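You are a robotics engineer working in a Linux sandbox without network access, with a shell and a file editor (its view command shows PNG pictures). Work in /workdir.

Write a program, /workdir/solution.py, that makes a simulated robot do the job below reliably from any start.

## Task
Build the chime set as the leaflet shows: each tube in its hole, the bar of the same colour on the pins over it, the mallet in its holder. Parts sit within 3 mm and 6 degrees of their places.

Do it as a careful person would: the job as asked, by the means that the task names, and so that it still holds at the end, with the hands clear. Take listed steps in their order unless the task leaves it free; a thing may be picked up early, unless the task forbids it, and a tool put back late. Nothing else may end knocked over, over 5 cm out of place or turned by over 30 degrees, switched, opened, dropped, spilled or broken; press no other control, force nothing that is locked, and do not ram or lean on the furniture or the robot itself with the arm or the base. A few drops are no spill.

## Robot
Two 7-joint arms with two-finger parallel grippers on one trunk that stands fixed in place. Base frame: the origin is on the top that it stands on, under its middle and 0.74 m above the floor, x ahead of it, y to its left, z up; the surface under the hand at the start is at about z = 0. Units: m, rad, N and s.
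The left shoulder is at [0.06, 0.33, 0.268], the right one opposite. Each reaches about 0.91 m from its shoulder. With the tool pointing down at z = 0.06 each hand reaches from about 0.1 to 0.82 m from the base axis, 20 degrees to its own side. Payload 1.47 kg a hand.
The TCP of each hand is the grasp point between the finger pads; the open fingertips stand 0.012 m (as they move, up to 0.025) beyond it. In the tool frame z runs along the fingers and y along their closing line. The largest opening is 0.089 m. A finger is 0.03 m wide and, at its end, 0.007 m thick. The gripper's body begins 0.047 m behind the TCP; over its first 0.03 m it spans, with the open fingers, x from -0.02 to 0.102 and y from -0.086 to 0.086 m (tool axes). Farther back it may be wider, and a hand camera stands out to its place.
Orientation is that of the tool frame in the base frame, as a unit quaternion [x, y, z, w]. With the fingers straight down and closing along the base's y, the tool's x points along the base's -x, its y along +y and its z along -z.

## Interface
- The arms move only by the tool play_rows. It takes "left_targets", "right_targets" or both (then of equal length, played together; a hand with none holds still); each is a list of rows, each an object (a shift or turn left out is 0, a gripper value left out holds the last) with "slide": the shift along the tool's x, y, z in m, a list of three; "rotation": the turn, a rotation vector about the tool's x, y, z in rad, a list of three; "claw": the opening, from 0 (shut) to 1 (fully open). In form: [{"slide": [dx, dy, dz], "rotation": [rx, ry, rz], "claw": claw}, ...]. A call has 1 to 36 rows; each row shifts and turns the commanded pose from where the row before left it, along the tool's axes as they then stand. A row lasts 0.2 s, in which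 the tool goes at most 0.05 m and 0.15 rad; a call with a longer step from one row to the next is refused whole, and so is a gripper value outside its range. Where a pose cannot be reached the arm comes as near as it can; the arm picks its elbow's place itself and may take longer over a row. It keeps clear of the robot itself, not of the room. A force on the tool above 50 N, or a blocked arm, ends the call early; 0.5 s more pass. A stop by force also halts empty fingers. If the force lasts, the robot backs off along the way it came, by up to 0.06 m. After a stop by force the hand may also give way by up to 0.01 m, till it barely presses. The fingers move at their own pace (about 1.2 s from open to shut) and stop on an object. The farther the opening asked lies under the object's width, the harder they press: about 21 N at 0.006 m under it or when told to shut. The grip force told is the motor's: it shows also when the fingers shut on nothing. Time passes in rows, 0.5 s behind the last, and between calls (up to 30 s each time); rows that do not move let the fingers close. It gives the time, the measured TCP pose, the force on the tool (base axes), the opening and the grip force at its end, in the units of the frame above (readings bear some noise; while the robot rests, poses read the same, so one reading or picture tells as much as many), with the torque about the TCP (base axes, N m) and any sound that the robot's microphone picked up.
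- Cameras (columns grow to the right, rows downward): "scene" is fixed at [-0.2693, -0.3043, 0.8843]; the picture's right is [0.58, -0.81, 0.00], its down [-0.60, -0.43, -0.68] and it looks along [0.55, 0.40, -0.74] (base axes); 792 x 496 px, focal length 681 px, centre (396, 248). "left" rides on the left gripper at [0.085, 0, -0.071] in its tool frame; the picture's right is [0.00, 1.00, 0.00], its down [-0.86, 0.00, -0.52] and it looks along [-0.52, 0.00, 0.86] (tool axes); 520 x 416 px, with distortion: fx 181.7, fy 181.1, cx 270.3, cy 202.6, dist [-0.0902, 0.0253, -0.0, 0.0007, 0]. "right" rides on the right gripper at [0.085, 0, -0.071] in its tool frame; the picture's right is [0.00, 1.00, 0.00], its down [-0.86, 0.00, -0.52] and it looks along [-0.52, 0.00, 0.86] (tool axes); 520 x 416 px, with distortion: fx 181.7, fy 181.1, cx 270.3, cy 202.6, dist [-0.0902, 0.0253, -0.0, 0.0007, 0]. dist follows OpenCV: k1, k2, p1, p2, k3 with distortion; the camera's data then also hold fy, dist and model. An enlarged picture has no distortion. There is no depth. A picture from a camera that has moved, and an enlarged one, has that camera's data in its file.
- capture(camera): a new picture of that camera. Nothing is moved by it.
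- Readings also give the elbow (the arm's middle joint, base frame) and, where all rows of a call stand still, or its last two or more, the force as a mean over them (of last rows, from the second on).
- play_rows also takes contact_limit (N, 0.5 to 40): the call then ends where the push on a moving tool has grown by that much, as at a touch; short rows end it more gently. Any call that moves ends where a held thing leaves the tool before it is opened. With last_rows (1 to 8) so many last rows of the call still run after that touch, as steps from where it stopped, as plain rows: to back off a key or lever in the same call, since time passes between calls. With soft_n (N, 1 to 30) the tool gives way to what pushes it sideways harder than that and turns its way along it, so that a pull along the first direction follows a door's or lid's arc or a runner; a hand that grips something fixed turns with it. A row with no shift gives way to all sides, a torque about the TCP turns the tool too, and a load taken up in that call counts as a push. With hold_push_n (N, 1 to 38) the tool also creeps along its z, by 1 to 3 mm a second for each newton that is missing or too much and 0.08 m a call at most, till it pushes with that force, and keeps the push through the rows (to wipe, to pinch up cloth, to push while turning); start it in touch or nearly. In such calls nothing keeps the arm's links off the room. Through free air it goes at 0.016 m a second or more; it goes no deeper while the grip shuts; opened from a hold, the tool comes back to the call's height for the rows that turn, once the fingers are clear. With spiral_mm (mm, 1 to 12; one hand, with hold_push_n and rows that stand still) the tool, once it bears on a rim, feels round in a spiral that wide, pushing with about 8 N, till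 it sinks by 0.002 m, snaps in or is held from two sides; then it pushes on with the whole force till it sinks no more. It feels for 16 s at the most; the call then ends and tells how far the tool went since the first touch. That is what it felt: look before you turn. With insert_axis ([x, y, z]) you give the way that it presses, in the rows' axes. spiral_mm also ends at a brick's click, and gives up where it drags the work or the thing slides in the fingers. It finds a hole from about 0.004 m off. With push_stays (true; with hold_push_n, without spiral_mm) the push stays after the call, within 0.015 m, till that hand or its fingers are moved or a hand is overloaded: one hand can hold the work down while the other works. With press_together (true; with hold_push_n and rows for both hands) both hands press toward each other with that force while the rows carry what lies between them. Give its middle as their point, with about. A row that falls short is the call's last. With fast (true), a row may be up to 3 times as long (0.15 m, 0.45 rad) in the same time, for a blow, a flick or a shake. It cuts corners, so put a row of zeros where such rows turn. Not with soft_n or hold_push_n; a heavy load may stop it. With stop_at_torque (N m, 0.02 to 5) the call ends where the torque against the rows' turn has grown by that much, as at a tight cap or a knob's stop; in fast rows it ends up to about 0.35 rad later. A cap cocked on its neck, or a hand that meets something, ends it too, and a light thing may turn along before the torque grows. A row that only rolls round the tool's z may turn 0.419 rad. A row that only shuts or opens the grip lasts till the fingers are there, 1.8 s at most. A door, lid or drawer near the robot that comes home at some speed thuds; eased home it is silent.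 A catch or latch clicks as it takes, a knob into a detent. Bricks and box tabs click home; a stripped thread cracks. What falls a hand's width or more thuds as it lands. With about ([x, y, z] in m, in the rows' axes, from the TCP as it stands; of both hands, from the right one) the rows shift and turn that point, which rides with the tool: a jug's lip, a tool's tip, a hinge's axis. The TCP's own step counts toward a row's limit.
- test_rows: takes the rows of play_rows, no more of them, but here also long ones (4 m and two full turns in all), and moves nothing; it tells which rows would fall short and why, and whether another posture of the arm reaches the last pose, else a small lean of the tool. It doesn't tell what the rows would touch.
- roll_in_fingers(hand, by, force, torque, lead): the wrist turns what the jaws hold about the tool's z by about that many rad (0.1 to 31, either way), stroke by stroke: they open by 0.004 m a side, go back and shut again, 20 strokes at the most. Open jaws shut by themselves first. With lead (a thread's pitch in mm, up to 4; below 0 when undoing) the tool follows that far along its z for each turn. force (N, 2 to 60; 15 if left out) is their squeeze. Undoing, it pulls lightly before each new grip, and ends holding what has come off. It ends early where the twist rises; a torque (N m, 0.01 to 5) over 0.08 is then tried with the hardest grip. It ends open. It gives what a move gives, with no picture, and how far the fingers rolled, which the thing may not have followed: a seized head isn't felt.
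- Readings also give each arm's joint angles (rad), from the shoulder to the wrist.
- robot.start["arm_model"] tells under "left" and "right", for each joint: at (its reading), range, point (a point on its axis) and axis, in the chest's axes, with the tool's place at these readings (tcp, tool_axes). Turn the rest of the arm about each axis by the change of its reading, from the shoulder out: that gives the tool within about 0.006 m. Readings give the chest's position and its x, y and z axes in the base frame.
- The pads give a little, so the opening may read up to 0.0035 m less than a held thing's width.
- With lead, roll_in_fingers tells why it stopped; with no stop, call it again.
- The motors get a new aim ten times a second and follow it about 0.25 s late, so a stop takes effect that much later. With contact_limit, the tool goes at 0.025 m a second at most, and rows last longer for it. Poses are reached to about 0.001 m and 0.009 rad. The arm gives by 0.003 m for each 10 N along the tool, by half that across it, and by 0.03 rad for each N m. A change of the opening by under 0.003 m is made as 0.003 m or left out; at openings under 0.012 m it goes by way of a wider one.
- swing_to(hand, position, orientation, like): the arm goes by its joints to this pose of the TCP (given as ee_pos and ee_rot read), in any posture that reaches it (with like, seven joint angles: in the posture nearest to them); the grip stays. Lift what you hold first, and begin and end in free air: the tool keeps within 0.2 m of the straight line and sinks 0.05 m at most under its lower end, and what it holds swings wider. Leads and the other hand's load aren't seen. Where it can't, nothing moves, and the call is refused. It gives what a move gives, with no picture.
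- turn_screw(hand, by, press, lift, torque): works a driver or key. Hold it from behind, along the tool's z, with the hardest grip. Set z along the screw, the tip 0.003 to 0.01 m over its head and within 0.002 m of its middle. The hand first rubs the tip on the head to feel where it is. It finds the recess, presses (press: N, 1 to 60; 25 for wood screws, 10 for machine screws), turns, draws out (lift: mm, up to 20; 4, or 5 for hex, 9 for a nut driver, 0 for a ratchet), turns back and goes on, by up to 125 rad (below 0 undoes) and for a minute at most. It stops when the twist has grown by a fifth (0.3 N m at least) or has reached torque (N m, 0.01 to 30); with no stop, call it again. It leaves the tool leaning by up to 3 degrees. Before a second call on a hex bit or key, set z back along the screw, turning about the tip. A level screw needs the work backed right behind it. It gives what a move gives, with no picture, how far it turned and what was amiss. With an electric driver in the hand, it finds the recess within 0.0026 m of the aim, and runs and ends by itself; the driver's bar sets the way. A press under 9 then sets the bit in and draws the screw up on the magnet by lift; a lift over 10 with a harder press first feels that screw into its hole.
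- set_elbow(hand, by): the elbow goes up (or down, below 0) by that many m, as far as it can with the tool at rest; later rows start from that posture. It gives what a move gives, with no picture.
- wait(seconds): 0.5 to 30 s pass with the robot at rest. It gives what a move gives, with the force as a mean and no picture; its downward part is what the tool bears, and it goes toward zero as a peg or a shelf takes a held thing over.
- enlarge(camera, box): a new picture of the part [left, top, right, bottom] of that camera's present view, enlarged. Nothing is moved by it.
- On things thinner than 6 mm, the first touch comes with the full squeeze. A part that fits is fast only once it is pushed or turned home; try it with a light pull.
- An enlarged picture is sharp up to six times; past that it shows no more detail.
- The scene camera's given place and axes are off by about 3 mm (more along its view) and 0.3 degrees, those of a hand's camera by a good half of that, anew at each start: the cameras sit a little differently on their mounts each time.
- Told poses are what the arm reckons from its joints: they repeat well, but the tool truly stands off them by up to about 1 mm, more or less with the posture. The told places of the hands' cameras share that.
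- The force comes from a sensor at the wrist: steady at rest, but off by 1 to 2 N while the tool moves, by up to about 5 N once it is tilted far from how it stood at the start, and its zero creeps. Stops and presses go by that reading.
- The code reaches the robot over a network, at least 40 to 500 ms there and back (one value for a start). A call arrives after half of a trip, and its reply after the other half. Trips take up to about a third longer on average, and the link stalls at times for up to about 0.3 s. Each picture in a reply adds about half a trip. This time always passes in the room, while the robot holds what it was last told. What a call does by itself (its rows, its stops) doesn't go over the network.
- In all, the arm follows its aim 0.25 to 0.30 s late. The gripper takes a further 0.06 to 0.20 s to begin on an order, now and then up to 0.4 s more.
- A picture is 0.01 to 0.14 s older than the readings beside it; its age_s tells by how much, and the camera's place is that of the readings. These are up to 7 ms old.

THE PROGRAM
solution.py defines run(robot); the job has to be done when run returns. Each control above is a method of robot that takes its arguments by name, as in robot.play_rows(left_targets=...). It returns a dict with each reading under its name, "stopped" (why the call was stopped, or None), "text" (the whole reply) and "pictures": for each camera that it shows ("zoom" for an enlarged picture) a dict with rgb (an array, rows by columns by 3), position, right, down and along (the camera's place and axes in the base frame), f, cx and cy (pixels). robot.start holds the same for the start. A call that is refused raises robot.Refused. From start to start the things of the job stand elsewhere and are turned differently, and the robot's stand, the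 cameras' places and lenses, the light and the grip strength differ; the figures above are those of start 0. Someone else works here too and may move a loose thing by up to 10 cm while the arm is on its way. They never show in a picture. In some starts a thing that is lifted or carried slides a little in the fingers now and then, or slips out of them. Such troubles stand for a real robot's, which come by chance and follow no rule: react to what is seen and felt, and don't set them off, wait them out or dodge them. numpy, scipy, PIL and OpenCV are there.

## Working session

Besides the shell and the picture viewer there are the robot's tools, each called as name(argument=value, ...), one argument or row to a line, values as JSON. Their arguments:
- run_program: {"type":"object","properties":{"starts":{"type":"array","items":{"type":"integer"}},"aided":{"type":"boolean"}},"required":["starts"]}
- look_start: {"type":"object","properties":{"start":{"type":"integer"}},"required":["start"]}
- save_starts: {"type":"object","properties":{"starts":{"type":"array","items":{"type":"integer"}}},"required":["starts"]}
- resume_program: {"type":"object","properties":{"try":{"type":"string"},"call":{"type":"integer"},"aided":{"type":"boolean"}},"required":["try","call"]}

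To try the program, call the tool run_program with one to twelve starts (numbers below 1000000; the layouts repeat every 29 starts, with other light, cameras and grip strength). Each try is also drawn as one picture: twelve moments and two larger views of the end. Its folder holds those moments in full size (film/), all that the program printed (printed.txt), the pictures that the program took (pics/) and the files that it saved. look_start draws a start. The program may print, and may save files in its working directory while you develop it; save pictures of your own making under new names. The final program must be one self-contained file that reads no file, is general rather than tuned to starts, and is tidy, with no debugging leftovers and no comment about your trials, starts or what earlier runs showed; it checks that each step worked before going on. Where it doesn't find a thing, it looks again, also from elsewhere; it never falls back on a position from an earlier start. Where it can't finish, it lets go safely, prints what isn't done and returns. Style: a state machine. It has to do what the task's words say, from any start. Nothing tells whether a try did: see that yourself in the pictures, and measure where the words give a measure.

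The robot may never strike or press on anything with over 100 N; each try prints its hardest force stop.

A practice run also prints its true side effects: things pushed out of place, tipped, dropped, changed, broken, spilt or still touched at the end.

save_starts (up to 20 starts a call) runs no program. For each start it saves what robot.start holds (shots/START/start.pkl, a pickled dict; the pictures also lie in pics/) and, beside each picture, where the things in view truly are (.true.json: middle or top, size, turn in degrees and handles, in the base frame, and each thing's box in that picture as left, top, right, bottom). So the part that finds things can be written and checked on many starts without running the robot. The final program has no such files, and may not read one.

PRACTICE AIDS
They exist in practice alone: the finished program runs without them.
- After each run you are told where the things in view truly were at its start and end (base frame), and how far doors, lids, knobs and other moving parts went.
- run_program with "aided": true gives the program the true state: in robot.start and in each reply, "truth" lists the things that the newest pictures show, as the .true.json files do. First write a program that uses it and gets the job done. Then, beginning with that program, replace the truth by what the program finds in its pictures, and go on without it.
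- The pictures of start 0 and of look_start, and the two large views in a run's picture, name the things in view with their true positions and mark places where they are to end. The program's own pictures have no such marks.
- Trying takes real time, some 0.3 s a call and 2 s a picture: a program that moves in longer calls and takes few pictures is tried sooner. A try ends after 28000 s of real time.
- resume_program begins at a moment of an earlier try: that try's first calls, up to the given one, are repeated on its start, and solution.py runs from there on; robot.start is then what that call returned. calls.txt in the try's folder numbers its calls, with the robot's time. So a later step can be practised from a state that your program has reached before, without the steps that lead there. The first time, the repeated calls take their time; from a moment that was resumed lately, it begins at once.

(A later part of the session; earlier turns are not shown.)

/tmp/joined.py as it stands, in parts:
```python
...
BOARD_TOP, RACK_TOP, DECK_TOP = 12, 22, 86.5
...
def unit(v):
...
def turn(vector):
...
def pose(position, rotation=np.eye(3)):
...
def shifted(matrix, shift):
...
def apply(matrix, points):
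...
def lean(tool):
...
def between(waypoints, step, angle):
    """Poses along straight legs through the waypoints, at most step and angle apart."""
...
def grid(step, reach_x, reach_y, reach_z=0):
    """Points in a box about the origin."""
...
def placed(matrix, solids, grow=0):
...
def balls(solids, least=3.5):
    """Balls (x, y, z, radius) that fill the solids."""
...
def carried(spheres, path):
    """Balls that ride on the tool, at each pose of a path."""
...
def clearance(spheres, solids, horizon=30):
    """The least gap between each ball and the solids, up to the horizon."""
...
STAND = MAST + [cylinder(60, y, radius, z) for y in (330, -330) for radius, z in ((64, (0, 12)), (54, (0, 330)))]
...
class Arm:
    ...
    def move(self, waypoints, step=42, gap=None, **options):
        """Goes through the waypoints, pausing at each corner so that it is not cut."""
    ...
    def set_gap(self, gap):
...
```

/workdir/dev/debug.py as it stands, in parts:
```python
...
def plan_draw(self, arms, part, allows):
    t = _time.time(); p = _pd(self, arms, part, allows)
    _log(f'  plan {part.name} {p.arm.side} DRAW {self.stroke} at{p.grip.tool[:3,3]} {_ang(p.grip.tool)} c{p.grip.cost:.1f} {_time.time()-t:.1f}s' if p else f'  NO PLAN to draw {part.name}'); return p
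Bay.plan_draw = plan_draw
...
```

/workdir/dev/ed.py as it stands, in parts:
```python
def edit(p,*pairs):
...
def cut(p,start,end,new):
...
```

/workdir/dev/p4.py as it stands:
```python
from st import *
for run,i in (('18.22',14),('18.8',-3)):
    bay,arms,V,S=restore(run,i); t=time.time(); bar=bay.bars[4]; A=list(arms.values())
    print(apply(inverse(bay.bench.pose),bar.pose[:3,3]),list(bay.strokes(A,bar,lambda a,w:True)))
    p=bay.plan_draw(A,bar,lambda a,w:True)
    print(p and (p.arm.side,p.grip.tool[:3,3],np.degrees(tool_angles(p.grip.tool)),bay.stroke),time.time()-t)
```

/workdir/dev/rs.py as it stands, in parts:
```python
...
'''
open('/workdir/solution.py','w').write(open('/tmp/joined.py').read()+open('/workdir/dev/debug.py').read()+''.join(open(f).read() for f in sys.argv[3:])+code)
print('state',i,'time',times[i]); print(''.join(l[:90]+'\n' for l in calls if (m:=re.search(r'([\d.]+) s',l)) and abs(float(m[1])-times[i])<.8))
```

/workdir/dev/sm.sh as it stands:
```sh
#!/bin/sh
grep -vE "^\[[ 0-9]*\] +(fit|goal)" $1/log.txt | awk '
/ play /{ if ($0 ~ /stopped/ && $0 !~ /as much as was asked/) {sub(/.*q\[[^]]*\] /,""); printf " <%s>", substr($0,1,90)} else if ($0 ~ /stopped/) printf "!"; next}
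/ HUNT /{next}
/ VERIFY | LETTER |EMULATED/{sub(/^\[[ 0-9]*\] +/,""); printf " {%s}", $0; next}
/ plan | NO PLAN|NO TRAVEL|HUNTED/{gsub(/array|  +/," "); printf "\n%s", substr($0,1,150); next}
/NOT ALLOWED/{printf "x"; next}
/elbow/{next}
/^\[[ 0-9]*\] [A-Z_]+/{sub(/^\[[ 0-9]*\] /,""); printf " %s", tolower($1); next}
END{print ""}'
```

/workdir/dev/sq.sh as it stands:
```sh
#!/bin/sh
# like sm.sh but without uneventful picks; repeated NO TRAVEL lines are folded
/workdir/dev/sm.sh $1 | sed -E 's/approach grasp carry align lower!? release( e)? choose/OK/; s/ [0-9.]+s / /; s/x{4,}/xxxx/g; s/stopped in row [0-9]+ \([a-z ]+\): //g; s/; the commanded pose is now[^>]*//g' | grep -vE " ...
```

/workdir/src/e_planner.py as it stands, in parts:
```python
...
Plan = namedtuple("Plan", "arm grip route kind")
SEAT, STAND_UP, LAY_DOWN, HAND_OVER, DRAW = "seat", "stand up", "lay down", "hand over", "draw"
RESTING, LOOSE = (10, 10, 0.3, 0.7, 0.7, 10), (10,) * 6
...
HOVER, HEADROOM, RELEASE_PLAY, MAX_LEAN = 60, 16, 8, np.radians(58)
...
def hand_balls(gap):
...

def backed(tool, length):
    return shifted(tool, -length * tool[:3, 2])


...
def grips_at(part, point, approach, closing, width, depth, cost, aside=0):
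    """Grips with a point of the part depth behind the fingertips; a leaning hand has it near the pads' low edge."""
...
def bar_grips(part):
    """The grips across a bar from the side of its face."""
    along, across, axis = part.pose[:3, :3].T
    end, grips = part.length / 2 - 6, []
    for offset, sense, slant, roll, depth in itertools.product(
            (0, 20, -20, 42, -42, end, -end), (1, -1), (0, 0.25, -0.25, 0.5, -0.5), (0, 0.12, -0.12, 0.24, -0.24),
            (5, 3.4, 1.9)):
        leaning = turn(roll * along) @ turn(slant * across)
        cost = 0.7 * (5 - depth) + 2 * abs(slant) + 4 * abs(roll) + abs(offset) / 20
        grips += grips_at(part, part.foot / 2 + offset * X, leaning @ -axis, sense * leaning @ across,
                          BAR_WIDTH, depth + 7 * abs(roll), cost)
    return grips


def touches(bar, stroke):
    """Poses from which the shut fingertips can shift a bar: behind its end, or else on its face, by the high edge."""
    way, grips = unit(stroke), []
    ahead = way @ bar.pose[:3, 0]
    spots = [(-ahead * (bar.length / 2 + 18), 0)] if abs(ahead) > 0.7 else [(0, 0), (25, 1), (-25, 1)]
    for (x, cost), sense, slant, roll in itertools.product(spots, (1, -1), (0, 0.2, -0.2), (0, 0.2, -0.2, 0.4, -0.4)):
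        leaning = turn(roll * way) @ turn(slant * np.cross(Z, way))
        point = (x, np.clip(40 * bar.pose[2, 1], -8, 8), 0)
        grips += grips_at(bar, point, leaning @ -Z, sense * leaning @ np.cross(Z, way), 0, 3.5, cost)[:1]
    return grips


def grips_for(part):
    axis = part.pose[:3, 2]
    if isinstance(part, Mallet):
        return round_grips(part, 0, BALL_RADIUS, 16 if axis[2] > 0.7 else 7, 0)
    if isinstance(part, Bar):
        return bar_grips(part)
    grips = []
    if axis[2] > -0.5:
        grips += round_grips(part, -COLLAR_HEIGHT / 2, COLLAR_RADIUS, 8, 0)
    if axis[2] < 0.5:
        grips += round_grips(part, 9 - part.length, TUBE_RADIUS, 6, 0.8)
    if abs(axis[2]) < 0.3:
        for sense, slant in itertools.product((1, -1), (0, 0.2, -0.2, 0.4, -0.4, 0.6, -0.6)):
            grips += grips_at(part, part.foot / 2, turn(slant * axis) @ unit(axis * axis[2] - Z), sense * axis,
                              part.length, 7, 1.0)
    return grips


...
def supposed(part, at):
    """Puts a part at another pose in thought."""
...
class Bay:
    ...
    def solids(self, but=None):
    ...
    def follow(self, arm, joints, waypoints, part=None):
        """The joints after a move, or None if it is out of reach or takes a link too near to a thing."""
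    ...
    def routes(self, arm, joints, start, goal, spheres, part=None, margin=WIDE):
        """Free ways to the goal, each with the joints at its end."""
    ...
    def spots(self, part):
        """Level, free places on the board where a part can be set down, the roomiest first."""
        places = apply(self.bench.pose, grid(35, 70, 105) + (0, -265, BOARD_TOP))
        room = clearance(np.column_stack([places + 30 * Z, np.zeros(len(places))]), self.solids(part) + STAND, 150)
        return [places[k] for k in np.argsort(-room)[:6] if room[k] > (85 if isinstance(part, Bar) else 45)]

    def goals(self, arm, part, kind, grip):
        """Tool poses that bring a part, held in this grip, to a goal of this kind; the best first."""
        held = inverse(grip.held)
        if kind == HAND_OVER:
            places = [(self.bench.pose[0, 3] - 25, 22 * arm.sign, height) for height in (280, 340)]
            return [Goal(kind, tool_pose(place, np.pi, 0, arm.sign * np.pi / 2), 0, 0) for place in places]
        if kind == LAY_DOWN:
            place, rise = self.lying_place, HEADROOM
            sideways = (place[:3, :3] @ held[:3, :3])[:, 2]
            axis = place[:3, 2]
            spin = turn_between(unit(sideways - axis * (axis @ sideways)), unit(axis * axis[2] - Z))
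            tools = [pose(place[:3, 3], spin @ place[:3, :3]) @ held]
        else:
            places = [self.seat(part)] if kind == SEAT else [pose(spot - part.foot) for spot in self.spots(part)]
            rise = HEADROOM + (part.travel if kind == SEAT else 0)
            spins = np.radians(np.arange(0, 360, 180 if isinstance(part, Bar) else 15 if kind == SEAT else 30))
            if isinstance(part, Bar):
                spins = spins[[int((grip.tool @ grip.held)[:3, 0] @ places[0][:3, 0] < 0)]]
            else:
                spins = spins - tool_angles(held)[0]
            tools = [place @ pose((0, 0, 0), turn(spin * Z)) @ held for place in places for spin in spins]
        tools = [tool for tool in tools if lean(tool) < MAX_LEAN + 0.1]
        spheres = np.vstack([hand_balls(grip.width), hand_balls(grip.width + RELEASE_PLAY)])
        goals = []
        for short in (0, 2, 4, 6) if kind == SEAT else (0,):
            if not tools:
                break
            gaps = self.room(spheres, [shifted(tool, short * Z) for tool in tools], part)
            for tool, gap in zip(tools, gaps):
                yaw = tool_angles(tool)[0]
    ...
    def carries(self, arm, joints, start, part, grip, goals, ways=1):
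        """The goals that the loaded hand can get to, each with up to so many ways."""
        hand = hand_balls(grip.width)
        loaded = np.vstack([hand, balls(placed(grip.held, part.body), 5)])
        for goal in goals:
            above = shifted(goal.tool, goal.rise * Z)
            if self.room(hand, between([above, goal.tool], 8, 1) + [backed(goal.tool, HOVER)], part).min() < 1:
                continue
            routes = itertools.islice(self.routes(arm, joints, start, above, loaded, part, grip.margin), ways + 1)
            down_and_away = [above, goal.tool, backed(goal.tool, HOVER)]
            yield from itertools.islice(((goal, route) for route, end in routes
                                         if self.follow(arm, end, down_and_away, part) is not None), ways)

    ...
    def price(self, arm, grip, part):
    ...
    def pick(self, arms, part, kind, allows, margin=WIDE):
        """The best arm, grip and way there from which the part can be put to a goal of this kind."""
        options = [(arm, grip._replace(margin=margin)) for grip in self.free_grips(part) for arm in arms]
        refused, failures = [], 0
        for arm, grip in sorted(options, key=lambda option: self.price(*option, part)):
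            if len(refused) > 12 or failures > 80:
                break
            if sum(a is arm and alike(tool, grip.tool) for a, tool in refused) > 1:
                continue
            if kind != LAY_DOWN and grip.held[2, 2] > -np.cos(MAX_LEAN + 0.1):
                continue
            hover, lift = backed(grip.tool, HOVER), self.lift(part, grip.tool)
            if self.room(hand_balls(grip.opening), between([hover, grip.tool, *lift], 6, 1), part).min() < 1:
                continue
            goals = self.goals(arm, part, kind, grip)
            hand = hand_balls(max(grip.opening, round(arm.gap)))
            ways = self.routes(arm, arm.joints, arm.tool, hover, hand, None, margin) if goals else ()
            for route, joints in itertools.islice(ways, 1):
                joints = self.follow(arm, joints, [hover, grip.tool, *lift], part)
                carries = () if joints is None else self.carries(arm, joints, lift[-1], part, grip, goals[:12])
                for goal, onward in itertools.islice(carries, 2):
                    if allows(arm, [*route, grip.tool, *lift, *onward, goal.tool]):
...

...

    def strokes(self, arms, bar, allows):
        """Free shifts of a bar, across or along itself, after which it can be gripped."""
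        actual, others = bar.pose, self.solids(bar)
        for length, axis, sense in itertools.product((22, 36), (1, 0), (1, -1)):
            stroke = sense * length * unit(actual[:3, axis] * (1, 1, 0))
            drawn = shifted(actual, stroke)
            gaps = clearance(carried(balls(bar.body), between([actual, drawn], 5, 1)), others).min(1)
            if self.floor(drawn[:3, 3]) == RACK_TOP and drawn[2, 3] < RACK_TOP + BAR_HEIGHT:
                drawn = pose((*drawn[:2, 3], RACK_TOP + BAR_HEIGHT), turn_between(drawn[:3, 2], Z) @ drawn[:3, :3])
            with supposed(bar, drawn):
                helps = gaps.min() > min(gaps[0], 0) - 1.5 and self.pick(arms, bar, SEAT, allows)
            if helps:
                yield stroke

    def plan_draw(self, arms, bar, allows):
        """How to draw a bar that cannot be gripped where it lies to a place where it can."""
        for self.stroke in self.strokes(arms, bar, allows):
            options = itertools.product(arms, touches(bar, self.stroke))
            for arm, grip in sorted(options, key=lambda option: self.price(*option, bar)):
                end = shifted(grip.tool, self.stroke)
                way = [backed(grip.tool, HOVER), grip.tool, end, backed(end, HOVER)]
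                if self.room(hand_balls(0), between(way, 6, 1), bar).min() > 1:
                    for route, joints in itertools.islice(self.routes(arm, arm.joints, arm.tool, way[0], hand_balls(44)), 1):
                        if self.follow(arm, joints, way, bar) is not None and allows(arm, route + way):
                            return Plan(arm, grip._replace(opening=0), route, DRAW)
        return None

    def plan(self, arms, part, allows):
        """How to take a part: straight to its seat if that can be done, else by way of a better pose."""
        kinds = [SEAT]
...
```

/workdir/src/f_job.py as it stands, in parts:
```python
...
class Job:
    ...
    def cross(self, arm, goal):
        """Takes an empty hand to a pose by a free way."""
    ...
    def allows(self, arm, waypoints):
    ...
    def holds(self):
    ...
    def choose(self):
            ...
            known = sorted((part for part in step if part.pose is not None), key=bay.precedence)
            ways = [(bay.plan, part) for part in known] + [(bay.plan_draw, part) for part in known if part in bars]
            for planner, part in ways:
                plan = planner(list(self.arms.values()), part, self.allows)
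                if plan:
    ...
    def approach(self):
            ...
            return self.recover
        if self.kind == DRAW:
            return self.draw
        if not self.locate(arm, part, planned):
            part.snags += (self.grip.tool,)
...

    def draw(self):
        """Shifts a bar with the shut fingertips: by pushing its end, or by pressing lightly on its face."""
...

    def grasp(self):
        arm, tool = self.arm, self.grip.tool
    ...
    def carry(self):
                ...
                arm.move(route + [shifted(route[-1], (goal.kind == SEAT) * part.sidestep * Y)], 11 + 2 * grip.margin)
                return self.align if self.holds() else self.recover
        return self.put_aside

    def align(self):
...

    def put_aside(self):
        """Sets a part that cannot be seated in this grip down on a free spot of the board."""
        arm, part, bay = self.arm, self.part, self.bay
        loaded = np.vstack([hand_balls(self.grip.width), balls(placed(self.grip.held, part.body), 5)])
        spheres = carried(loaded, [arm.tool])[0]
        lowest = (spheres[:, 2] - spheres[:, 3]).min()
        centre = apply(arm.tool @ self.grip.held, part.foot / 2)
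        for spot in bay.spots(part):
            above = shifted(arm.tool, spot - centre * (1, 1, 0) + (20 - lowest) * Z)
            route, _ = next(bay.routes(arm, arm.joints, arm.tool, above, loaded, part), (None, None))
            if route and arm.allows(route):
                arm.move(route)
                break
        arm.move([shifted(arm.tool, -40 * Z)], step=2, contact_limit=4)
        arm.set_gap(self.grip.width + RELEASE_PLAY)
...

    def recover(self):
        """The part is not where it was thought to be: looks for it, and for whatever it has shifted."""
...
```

resume_program(
  try="018_start22",
  call=440,
  aided=true,
)

```text
start 22: the program ran to its end; ended at 1011 s after 159 calls; force stops 0; side effects: none; picture: runs/021_start22/film.png
truly, at the start (base frame, m): resonator tube middle [0.229, -0.108, 0.05], turned 8.0 degrees; chime bar middle [0.285, 0.407, 0.025], turned -90.0 degrees; resonator tube middle [0.335, -0.07, 0.045], turned -90.0 degrees; chime bar middle [0.285, 0.319, 0.025], turned -90.0 degrees; resonator tube middle [0.25, -0.263, 0.041], turned -4.0 degrees; chime bar middle [0.285, 0.495, 0.025], turned -90.0 degrees; resonator tube middle [0.299, -0.134, 0.036], turned 87.0 degrees; chime bar middle [0.285, 0.363, 0.025], turned -90.0 degrees; resonator tube middle [0.409, -0.116, 0.014], turned 138.0 degrees; chime bar middle [0.285, 0.451, 0.025], turned -90.0 degrees; chime mallet middle [0.34, -0.22, 0.101], turned -90.0 degrees; sliding door middle [0.54, 0.119, 0.301], slid to 0.97 (shut 0.0, open 0.97); chime set leaflet middle [0.456, 0.13, 0.149], turned -90.0 degrees; chime frame middle [0.285, 0.127, 0.064], turned -90.0 degrees; chime work board middle [0.285, 0.13, 0.026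], turned -90.0 degrees
truly, at the end (base frame, m): resonator tube middle [0.285, 0.227, 0.061], turned -19.0 degrees; chime bar middle [0.285, 0.227, 0.107], turned 90.0 degrees; resonator tube middle [0.285, 0.184, 0.065], turned -135.0 degrees; chime bar middle [0.284, 0.183, 0.107], turned -90.0 degrees; resonator tube middle [0.286, 0.138, 0.069], turned 15.0 degrees; chime bar middle [0.285, 0.138, 0.107], turned -91.0 degrees; resonator tube middle [0.286, 0.093, 0.074], turned 56.0 degrees; chime bar middle [0.285, 0.093, 0.107], turned -90.0 degrees; resonator tube middle [0.285, 0.048, 0.077], turned 180.0 degrees; chime mallet middle [0.337, -0.01, 0.146], turned -105.0 degrees; chime frame middle [0.285, 0.127, 0.064], turned -90.0 degrees; sliding door middle [0.54, 0.119, 0.301], slid to 0.97 (shut 0.0, open 0.97)
truly, parts that move: sliding door slides from 0 (shut) to 970 (open) mm: 970 at the start, 970 to 970 on the way, 970 at the end
Not in place: blue bar.
```

```bash
cd /workdir; dev/sq.sh runs/021_start22 | cut -c1-250 | head -12; cd dev; python3 rs.py 18.8 809
```

```text
 choose
[ 8 713] NO PLAN blue bar [286.8 289.8 22.2] z[ 0. -26.1 51. ] yaw-179.8 2.9s
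[ 18 713] plan blue bar left DRAW [-0.1 36. 0. ] at[286.8 297. 46.9] [-90 0 0] c0.0 approach draw! recover {VERIFY v4 n4 blue bar q0.96 4}
[ 93 777] HUNTED blue bar [ 4.2 147.7 24.3] z[-0.6 52.9 22. ] yaw-179.5 [( ([0.6, 1.9, 1.6]), 112)] [] choose
[ 94 777] NO PLAN blue bar [288.4 284.4 24.3] z[-0.8 52.9 22. ] yaw-179.3 1.1s
[ 102 777] NO PLAN to draw blue bar {VERIFY v12 n4 blue bar q0.97 2}
[ 151 820] HUNTED blue bar [ 3.9 147.7 24.6] z[-0.7 52.9 21.9] yaw-179.4 [( ([0.9, 1.9, 1.3]), 112)] [] choose
[ 153 820] NO PLAN blue bar [288.1 284.4 24.6] z[-0.9 52.9 21.9] yaw-179.2 1.9s
[ 163 820] NO PLAN to draw blue bar {VERIFY v20 n4 blue bar q0.97 2}
[ 208 867] HUNTED blue bar [ 4.1 147.8 24.3] z[-0.7 53.1 21.6] yaw-179.5 [( ([0.7, 1.9, 1.6]), 112)] [] choose
[ 209 867] NO PLAN blue bar [288.3 284.4 24.3] z[-0.9 53.1 21.6] yaw-179.3 1.0s
[ 215 867] NO PLAN to draw blue bar {VERIFY v28 n4 blue bar q0.97 2}
state 17 time 809.0
459 809.4 s play_rows

460 809.7 s enlarge
```

resume_program(
  try="018_start8",
  call=460,
  aided=true,
)

```text
start 8: the program ran to its end; ended at 959 s after 90 calls; force stops 0; side effects: none; picture: runs/022_start8/film.png
truly, at the start (base frame, m): resonator tube middle [0.167, -0.065, 0.038], turned -15.0 degrees; chime bar middle [0.285, 0.457, 0.025], turned -90.0 degrees; resonator tube middle [0.356, -0.042, 0.045], turned 61.0 degrees; chime bar middle [0.285, 0.369, 0.025], turned -90.0 degrees; resonator tube middle [0.266, -0.238, 0.029], turned -17.0 degrees; chime bar middle [0.285, 0.545, 0.025], turned -90.0 degrees; resonator tube middle [0.401, -0.121, 0.024], turned -43.0 degrees; chime bar middle [0.285, 0.413, 0.025], turned -90.0 degrees; resonator tube middle [0.256, -0.03, 0.033], turned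 18.0 degrees; chime bar middle [0.285, 0.501, 0.025], turned -90.0 degrees; chime mallet middle [0.34, -0.17, 0.101], turned -90.0 degrees; sliding door middle [0.54, 0.169, 0.301], slid to 0.97 (shut 0.0, open 0.97); chime set leaflet middle [0.456, 0.18, 0.149], turned -90.0 degrees; chime frame middle [0.285, 0.177, 0.064], turned -90.0 degrees; chime work board middle [0.285, 0.18, 0.026], turned -90.0 degrees
truly, at the end (base frame, m): resonator tube middle [0.286, 0.278, 0.061], turned -86.0 degrees; chime bar middle [0.285, 0.277, 0.107], turned -90.0 degrees; resonator tube middle [0.285, 0.233, 0.065], turned 1.0 degrees; chime bar middle [0.285, 0.233, 0.107], turned -90.0 degrees; resonator tube middle [0.285, 0.188, 0.069], turned -52.0 degrees; chime bar middle [0.285, 0.188, 0.107], turned -90.0 degrees; resonator tube middle [0.285, 0.143, 0.074], turned -27.0 degrees; chime bar middle [0.285, 0.144, 0.107], turned -90.0 degrees; resonator tube middle [0.285, 0.099, 0.077], turned -75.0 degrees; chime bar middle [0.285, 0.097, 0.107], turned -90.0 degrees; chime mallet middle [0.335, 0.038, 0.146], turned -120.0 degrees; chime frame middle [0.285, 0.177, 0.064], turned -90.0 degrees; sliding door middle [0.54, 0.169, 0.301], slid to 0.97 (shut 0.0, open 0.97); chime set leaflet middle [0.456, 0.18, 0.149], turned -90.0 degrees; chime work board middle [0.285, 0.18, 0.026], turned -90.0 degrees
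truly, parts that move: sliding door slides from 0 (shut) to 970 (open) mm: 970 at the start, 970 to 970 on the way, 970 at the end
The chime set is built.
```

```bash
cd /workdir; dev/sq.sh runs/022_start8 | cut -c1-250 | head -12
```

```text
 choose
[ 728 811] NO PLAN blue bar [285.4 73.3 97.1] z[ -0.1 -30.4 48.6] yaw-179.9 1.4s
[ 732 811] plan blue bar left DRAW [-36. -0.1 -0. ] at[364.4 80.3 122.6] [0 0 0] c0.0 approach draw recover {VERIFY v4 n4 blue bar q0.96 1}
[ 797 870] HUNTED blue bar [ -33.1 -115.5 97.2] z[ -0.8 -27.2 50.4] yaw179.7 [( ([ 0.2, -0.4, 0. ]), 28)] [] choose
[ 831 912] plan mallet right seat at[ 338.4 -169.3 186.2] [-150 0 0] w24/36 c0.0 m12 approach grasp carry align lower nestle release choose check finish
```

```bash
cd /workdir; grep -A7 -m1 "\] DRAW" runs/021_start22/log.txt | grep -v fit | cut -c1-160; ls runs/021_start22/film; cd dev; python3 vw.py 21.22 5 6
```

```text
[  21  726] DRAW blue bar
[  23  728]     play left n5  -> [286.5 297.   60. ] [-89.7  -0.3  -0. ] gap0.0 F[-0.2  0.4  0.1] q[ 0.1 -0.5  0.   3.1  0.   0.6  1.7] 
[  26  731]     play left n14 3 -> [287.1 296.7  51.6] [-89.7  -0.3  -0. ] gap0.0 F[-0.6  0.4  0.8] q[ 0.1 -0.5  0.   3.1  0.   0.5  1.7] stopped in row 12 (lef
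[  30  732]     play left n5  -> [287.  297.   51.4] [-89.7  -0.    0. ] gap0.0 F[0.7 0.4 2.6] q[ 0.1 -0.5  0.   3.1  0.   0.5  1.7] 
[  44  740]     play left n36  -> [286.5 333.4  43.9] [-89.7  -0.1  -0.1] gap0.0 F[-0.5  0.2 -0.2] q[ 0.  -0.5 -0.1  3.1 -0.1  0.5  1.6] 
[  46  742]     play left n6  -> [286.3 332.7 104. ] [-89.7  -0.    0. ] gap0.0 F[-0.2  0.3 -0.4] q[ 0.  -0.7 -0.   3.  -0.   0.8  1.6] 
[  46  742] RECOVER blue bar
[  47  744]     play left n1  -> [286.4 332.9 104. ] [-89.7  -0.2  -0. ] gap30.0 F[-0.3  0.1 -0.3] q[ 0.  -0.7 -0.   3.  -0.   0.8  1.6] 
00_711s.png
01_751s.png
02_751s.png
03_784s.png
04_829s.png
05_829s.png
06_875s.png
07_875s.png
08_918s.png
09_962s.png
10_962s.png
11_1011s.png
```

View /workdir/view/m1.png

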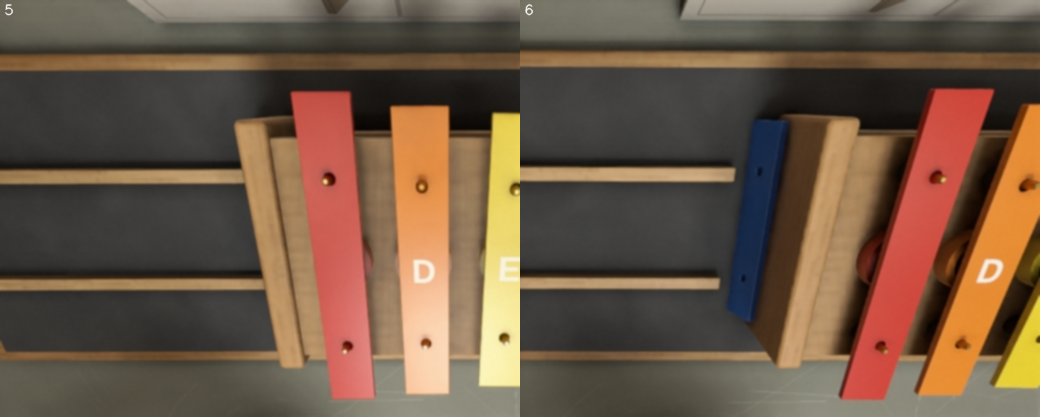

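```bash
cd /workdir; cat > /tmp/e6.py <<'E'
import sys; sys.path.insert(0,'/workdir/dev')
from ed import *
cut('src/e_planner.py','def touches(','def grips_for(','''def pushes(bar, way):
    """Poses with the shut fingertips just behind the end of a bar that is to go this way."""
    grips, across = [], np.cross(Z, way)
    for (closing, half), sense, slant, roll in itertools.product(
            ((across, 15), (way, 7)), (1, -1), (0, 0.2, -0.2), (0, 0.2, -0.2, 0.4, -0.4)):
        leaning = turn(roll * way) @ turn(slant * across)
        point = (-(way @ bar.pose[:3, 0]) * (bar.length / 2 + half + 4), np.clip(40 * bar.pose[2, 1], -11, 11), 0)
        grips += grips_at(bar, point, leaning @ -Z, sense * leaning @ closing, 0, 3.5, 0)[:1]
    return grips


''')
cut('src/e_planner.py','    def strokes(','    def plan(self','''    def strokes(self, arms, bar, allows):
        """Free shifts of a bar along itself after which it can be gripped."""
        actual, others = bar.pose, self.solids(bar)
        for kind, length, sense in itertools.product((SEAT, ASIDE), (36, 26), (1, -1)):
            stroke = sense * length * unit(actual[:3, 0] * (1, 1, 0))
            gaps = clearance(carried(balls(bar.body), between([actual, shifted(actual, stroke)], 5, 1)), others).min(1)
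            with supposed(bar, shifted(actual, stroke)):
                helps = gaps.min() > min(gaps[0], 0) - 1.5 and self.pick(arms, bar, kind, allows)
            if helps:
                yield stroke

    def plan_rescue(self, arms, part, allows):
        """How to get a part out of a tight place: by setting it aside or, if a bar has no grip, by pushing it."""
        plan = self.pick(arms, part, ASIDE, allows)
        if plan or not isinstance(part, Bar):
            return plan
        for self.stroke in self.strokes(arms, part, allows):
            options = itertools.product(arms, pushes(part, unit(self.stroke)))
            for arm, grip in sorted(options, key=lambda option: self.price(*option, part)):
                end = shifted(grip.tool, self.stroke)
                way = [backed(grip.tool, HOVER), grip.tool, end, backed(end, HOVER)]
                if self.room(hand_balls(0), between(way, 6, 1), part).min() < 1:
                    continue
                route, joints = next(self.routes(arm, arm.joints, arm.tool, way[0], hand_balls(44)), (None, None))
                if route and self.follow(arm, joints, way, part) is not None and allows(arm, route + way):
                    return Plan(arm, grip._replace(opening=0), route, PUSH)
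        return None

''')
edit('src/e_planner.py',
('''HAND_OVER, DRAW = "seat", "stand up", "lay down", "hand over", "draw"''','''ASIDE, HAND_OVER, PUSH = "seat", "stand up", "lay down", "aside", "hand over", "push"'''),
('''    for offset, sense, slant, roll, depth in itertools.product(
            (0, 20, -20, 42, -42, end, -end), (1, -1), (0, 0.25, -0.25, 0.5, -0.5), (0, 0.12, -0.12, 0.24, -0.24),
            (5, 3.4, 1.9)):''','''    rolls = {0, 0.12, -0.12, 0.24, -0.24, round(np.clip(np.arctan2(-across[2], axis[2]), -0.6, 0.6), 1)}
    for offset, sense, slant, roll, depth in itertools.product(
            (0, 20, -20, 42, -42, end, -end), (1, -1), (0, 0.25, -0.25, 0.5, -0.5), rolls, (5, 3.4, 1.9)):'''),
('if kind != LAY_DOWN and grip.held[2, 2]','if kind in (SEAT, STAND_UP) and grip.held[2, 2]'),
('''        hand = hand_balls(grip.width)
        loaded = np.vstack([hand, balls(placed(grip.held, part.body), 5)])
''','''        hand, loaded = hand_balls(grip.width), loaded_balls(part, grip)
'''),
('''def backed(''','''def loaded_balls(part, grip):
    return np.vstack([hand_balls(grip.width), balls(placed(grip.held, part.body), 5)])


def backed('''),
('''        if kind == LAY_DOWN:
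            place, rise''','''        if kind == ASIDE:
            spheres = carried(loaded_balls(part, grip), [grip.tool])[0]
            under = np.r_[apply(grip.tool @ grip.held, part.foot / 2)[:2], (spheres[:, 2] - spheres[:, 3]).min()]
            tools, rise = [shifted(grip.tool, spot - under + 2 * Z) for spot in self.spots(part)], HEADROOM
        elif kind == LAY_DOWN:
            place, rise'''),
('''tools = [tool for tool in tools if lean(tool) < MAX_LEAN + 0.1]''','''tools = [tool for tool in tools if lean(tool) < MAX_LEAN + 0.1 or kind == ASIDE]'''))
cut('src/e_planner.py','''        """Level, free places on''','    def goals(','''        """Free places where a part can be set down, on the rack for a bar and else on the board; the roomiest first."""
        if isinstance(part, Bar):
            places, least = apply(self.bench.pose, grid(11, 0, 77) + (0, 279, RACK_TOP)), 25
        else:
            places, least = apply(self.bench.pose, grid(35, 70, 105) + (0, -265, BOARD_TOP + least_height)), 45
        room = clearance(np.column_stack([places + (least - 20) * Z, np.zeros(len(places))]), self.solids(part) + STAND, 150)
        return [places[k] for k in np.argsort(-room)[:6] if room[k] > least]

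'''.replace(' + least_height',''))
cut('src/f_job.py','    def draw(self)','    def grasp(','''    def push(self):
        """Shifts a bar along itself with the shut fingertips."""
        arm, tool = self.arm, self.grip.tool
        self.part.snags += (tool,)
        arm.move([backed(tool, 14)], step=10)
        if not arm.move([tool], step=2, contact_limit=4):
            arm.move([shifted(tool, self.bay.stroke)], step=3, contact_limit=8)
        arm.move([backed(arm.tool, HOVER)], step=10)
        return self.recover

''')
cut('src/f_job.py','    def put_aside(self)','    def recover(','''    def put_aside(self):
        """Gives up seating the part in this grip."""
        self.kind = ASIDE
        return self.carry

    def set_down(self):
        """Lowers the part as it is held till it touches something, and lets go."""
        arm = self.arm
        arm.move([shifted(arm.tool, -arm.tool[2, 3] * Z)], step=2, contact_limit=4)
        arm.set_gap(self.grip.width + RELEASE_PLAY)
        arm.move([backed(arm.tool, HOVER)], step=12)
        return self.recover

''')
edit('src/f_job.py',('''        if self.kind == DRAW:
            return self.draw
''','''        if self.kind == PUSH:
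            return self.push
'''),
('''            ways = [(bay.plan, part) for part in known] + [(bay.plan_draw, part) for part in known if part in bars]
            for planner, part in ways:
''','''            for planner, part in itertools.product((bay.plan, bay.plan_rescue), known):
'''),
('''                return self.align if self.holds() else self.recover
        return self.put_aside
''','''                return self.recover if not self.holds() else self.set_down if goal.kind == ASIDE else self.align
        return self.set_down if self.kind == ASIDE else self.put_aside
'''))
edit('dev/debug.py',('plan_draw','plan_rescue'),('DRAW {self.stroke}','RESCUE {p.kind} {self.stroke}'),('to draw','to rescue'))
edit('dev/p4.py',('plan_draw','plan_rescue'))
E
python3 /tmp/e6.py; cd dev; python3 p4.py; python3 rs.py 18.22 711
```

```text
[  2.59 153.21  22.2 ] []
None 25.12549614906311
[   1.53 -115.42   96.81] [array([-36. ,  -0.1,  -0. ]), array([36. ,  0.1,  0. ]), array([-36. ,  -0.1,  -0. ]), array([36. ,  0.1,  0. ]), array([-26.  ,  -0.07,  -0.  ])]
('left', array([365.35,  82.93, 123.73]), array([ 0.16, -0.  ,  0.  ]), array([-36. ,  -0.1,  -0. ])) 8.085761547088623
state 14 time 711.0
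439 711.4 s play_rows

440 711.6 s enlarge
```

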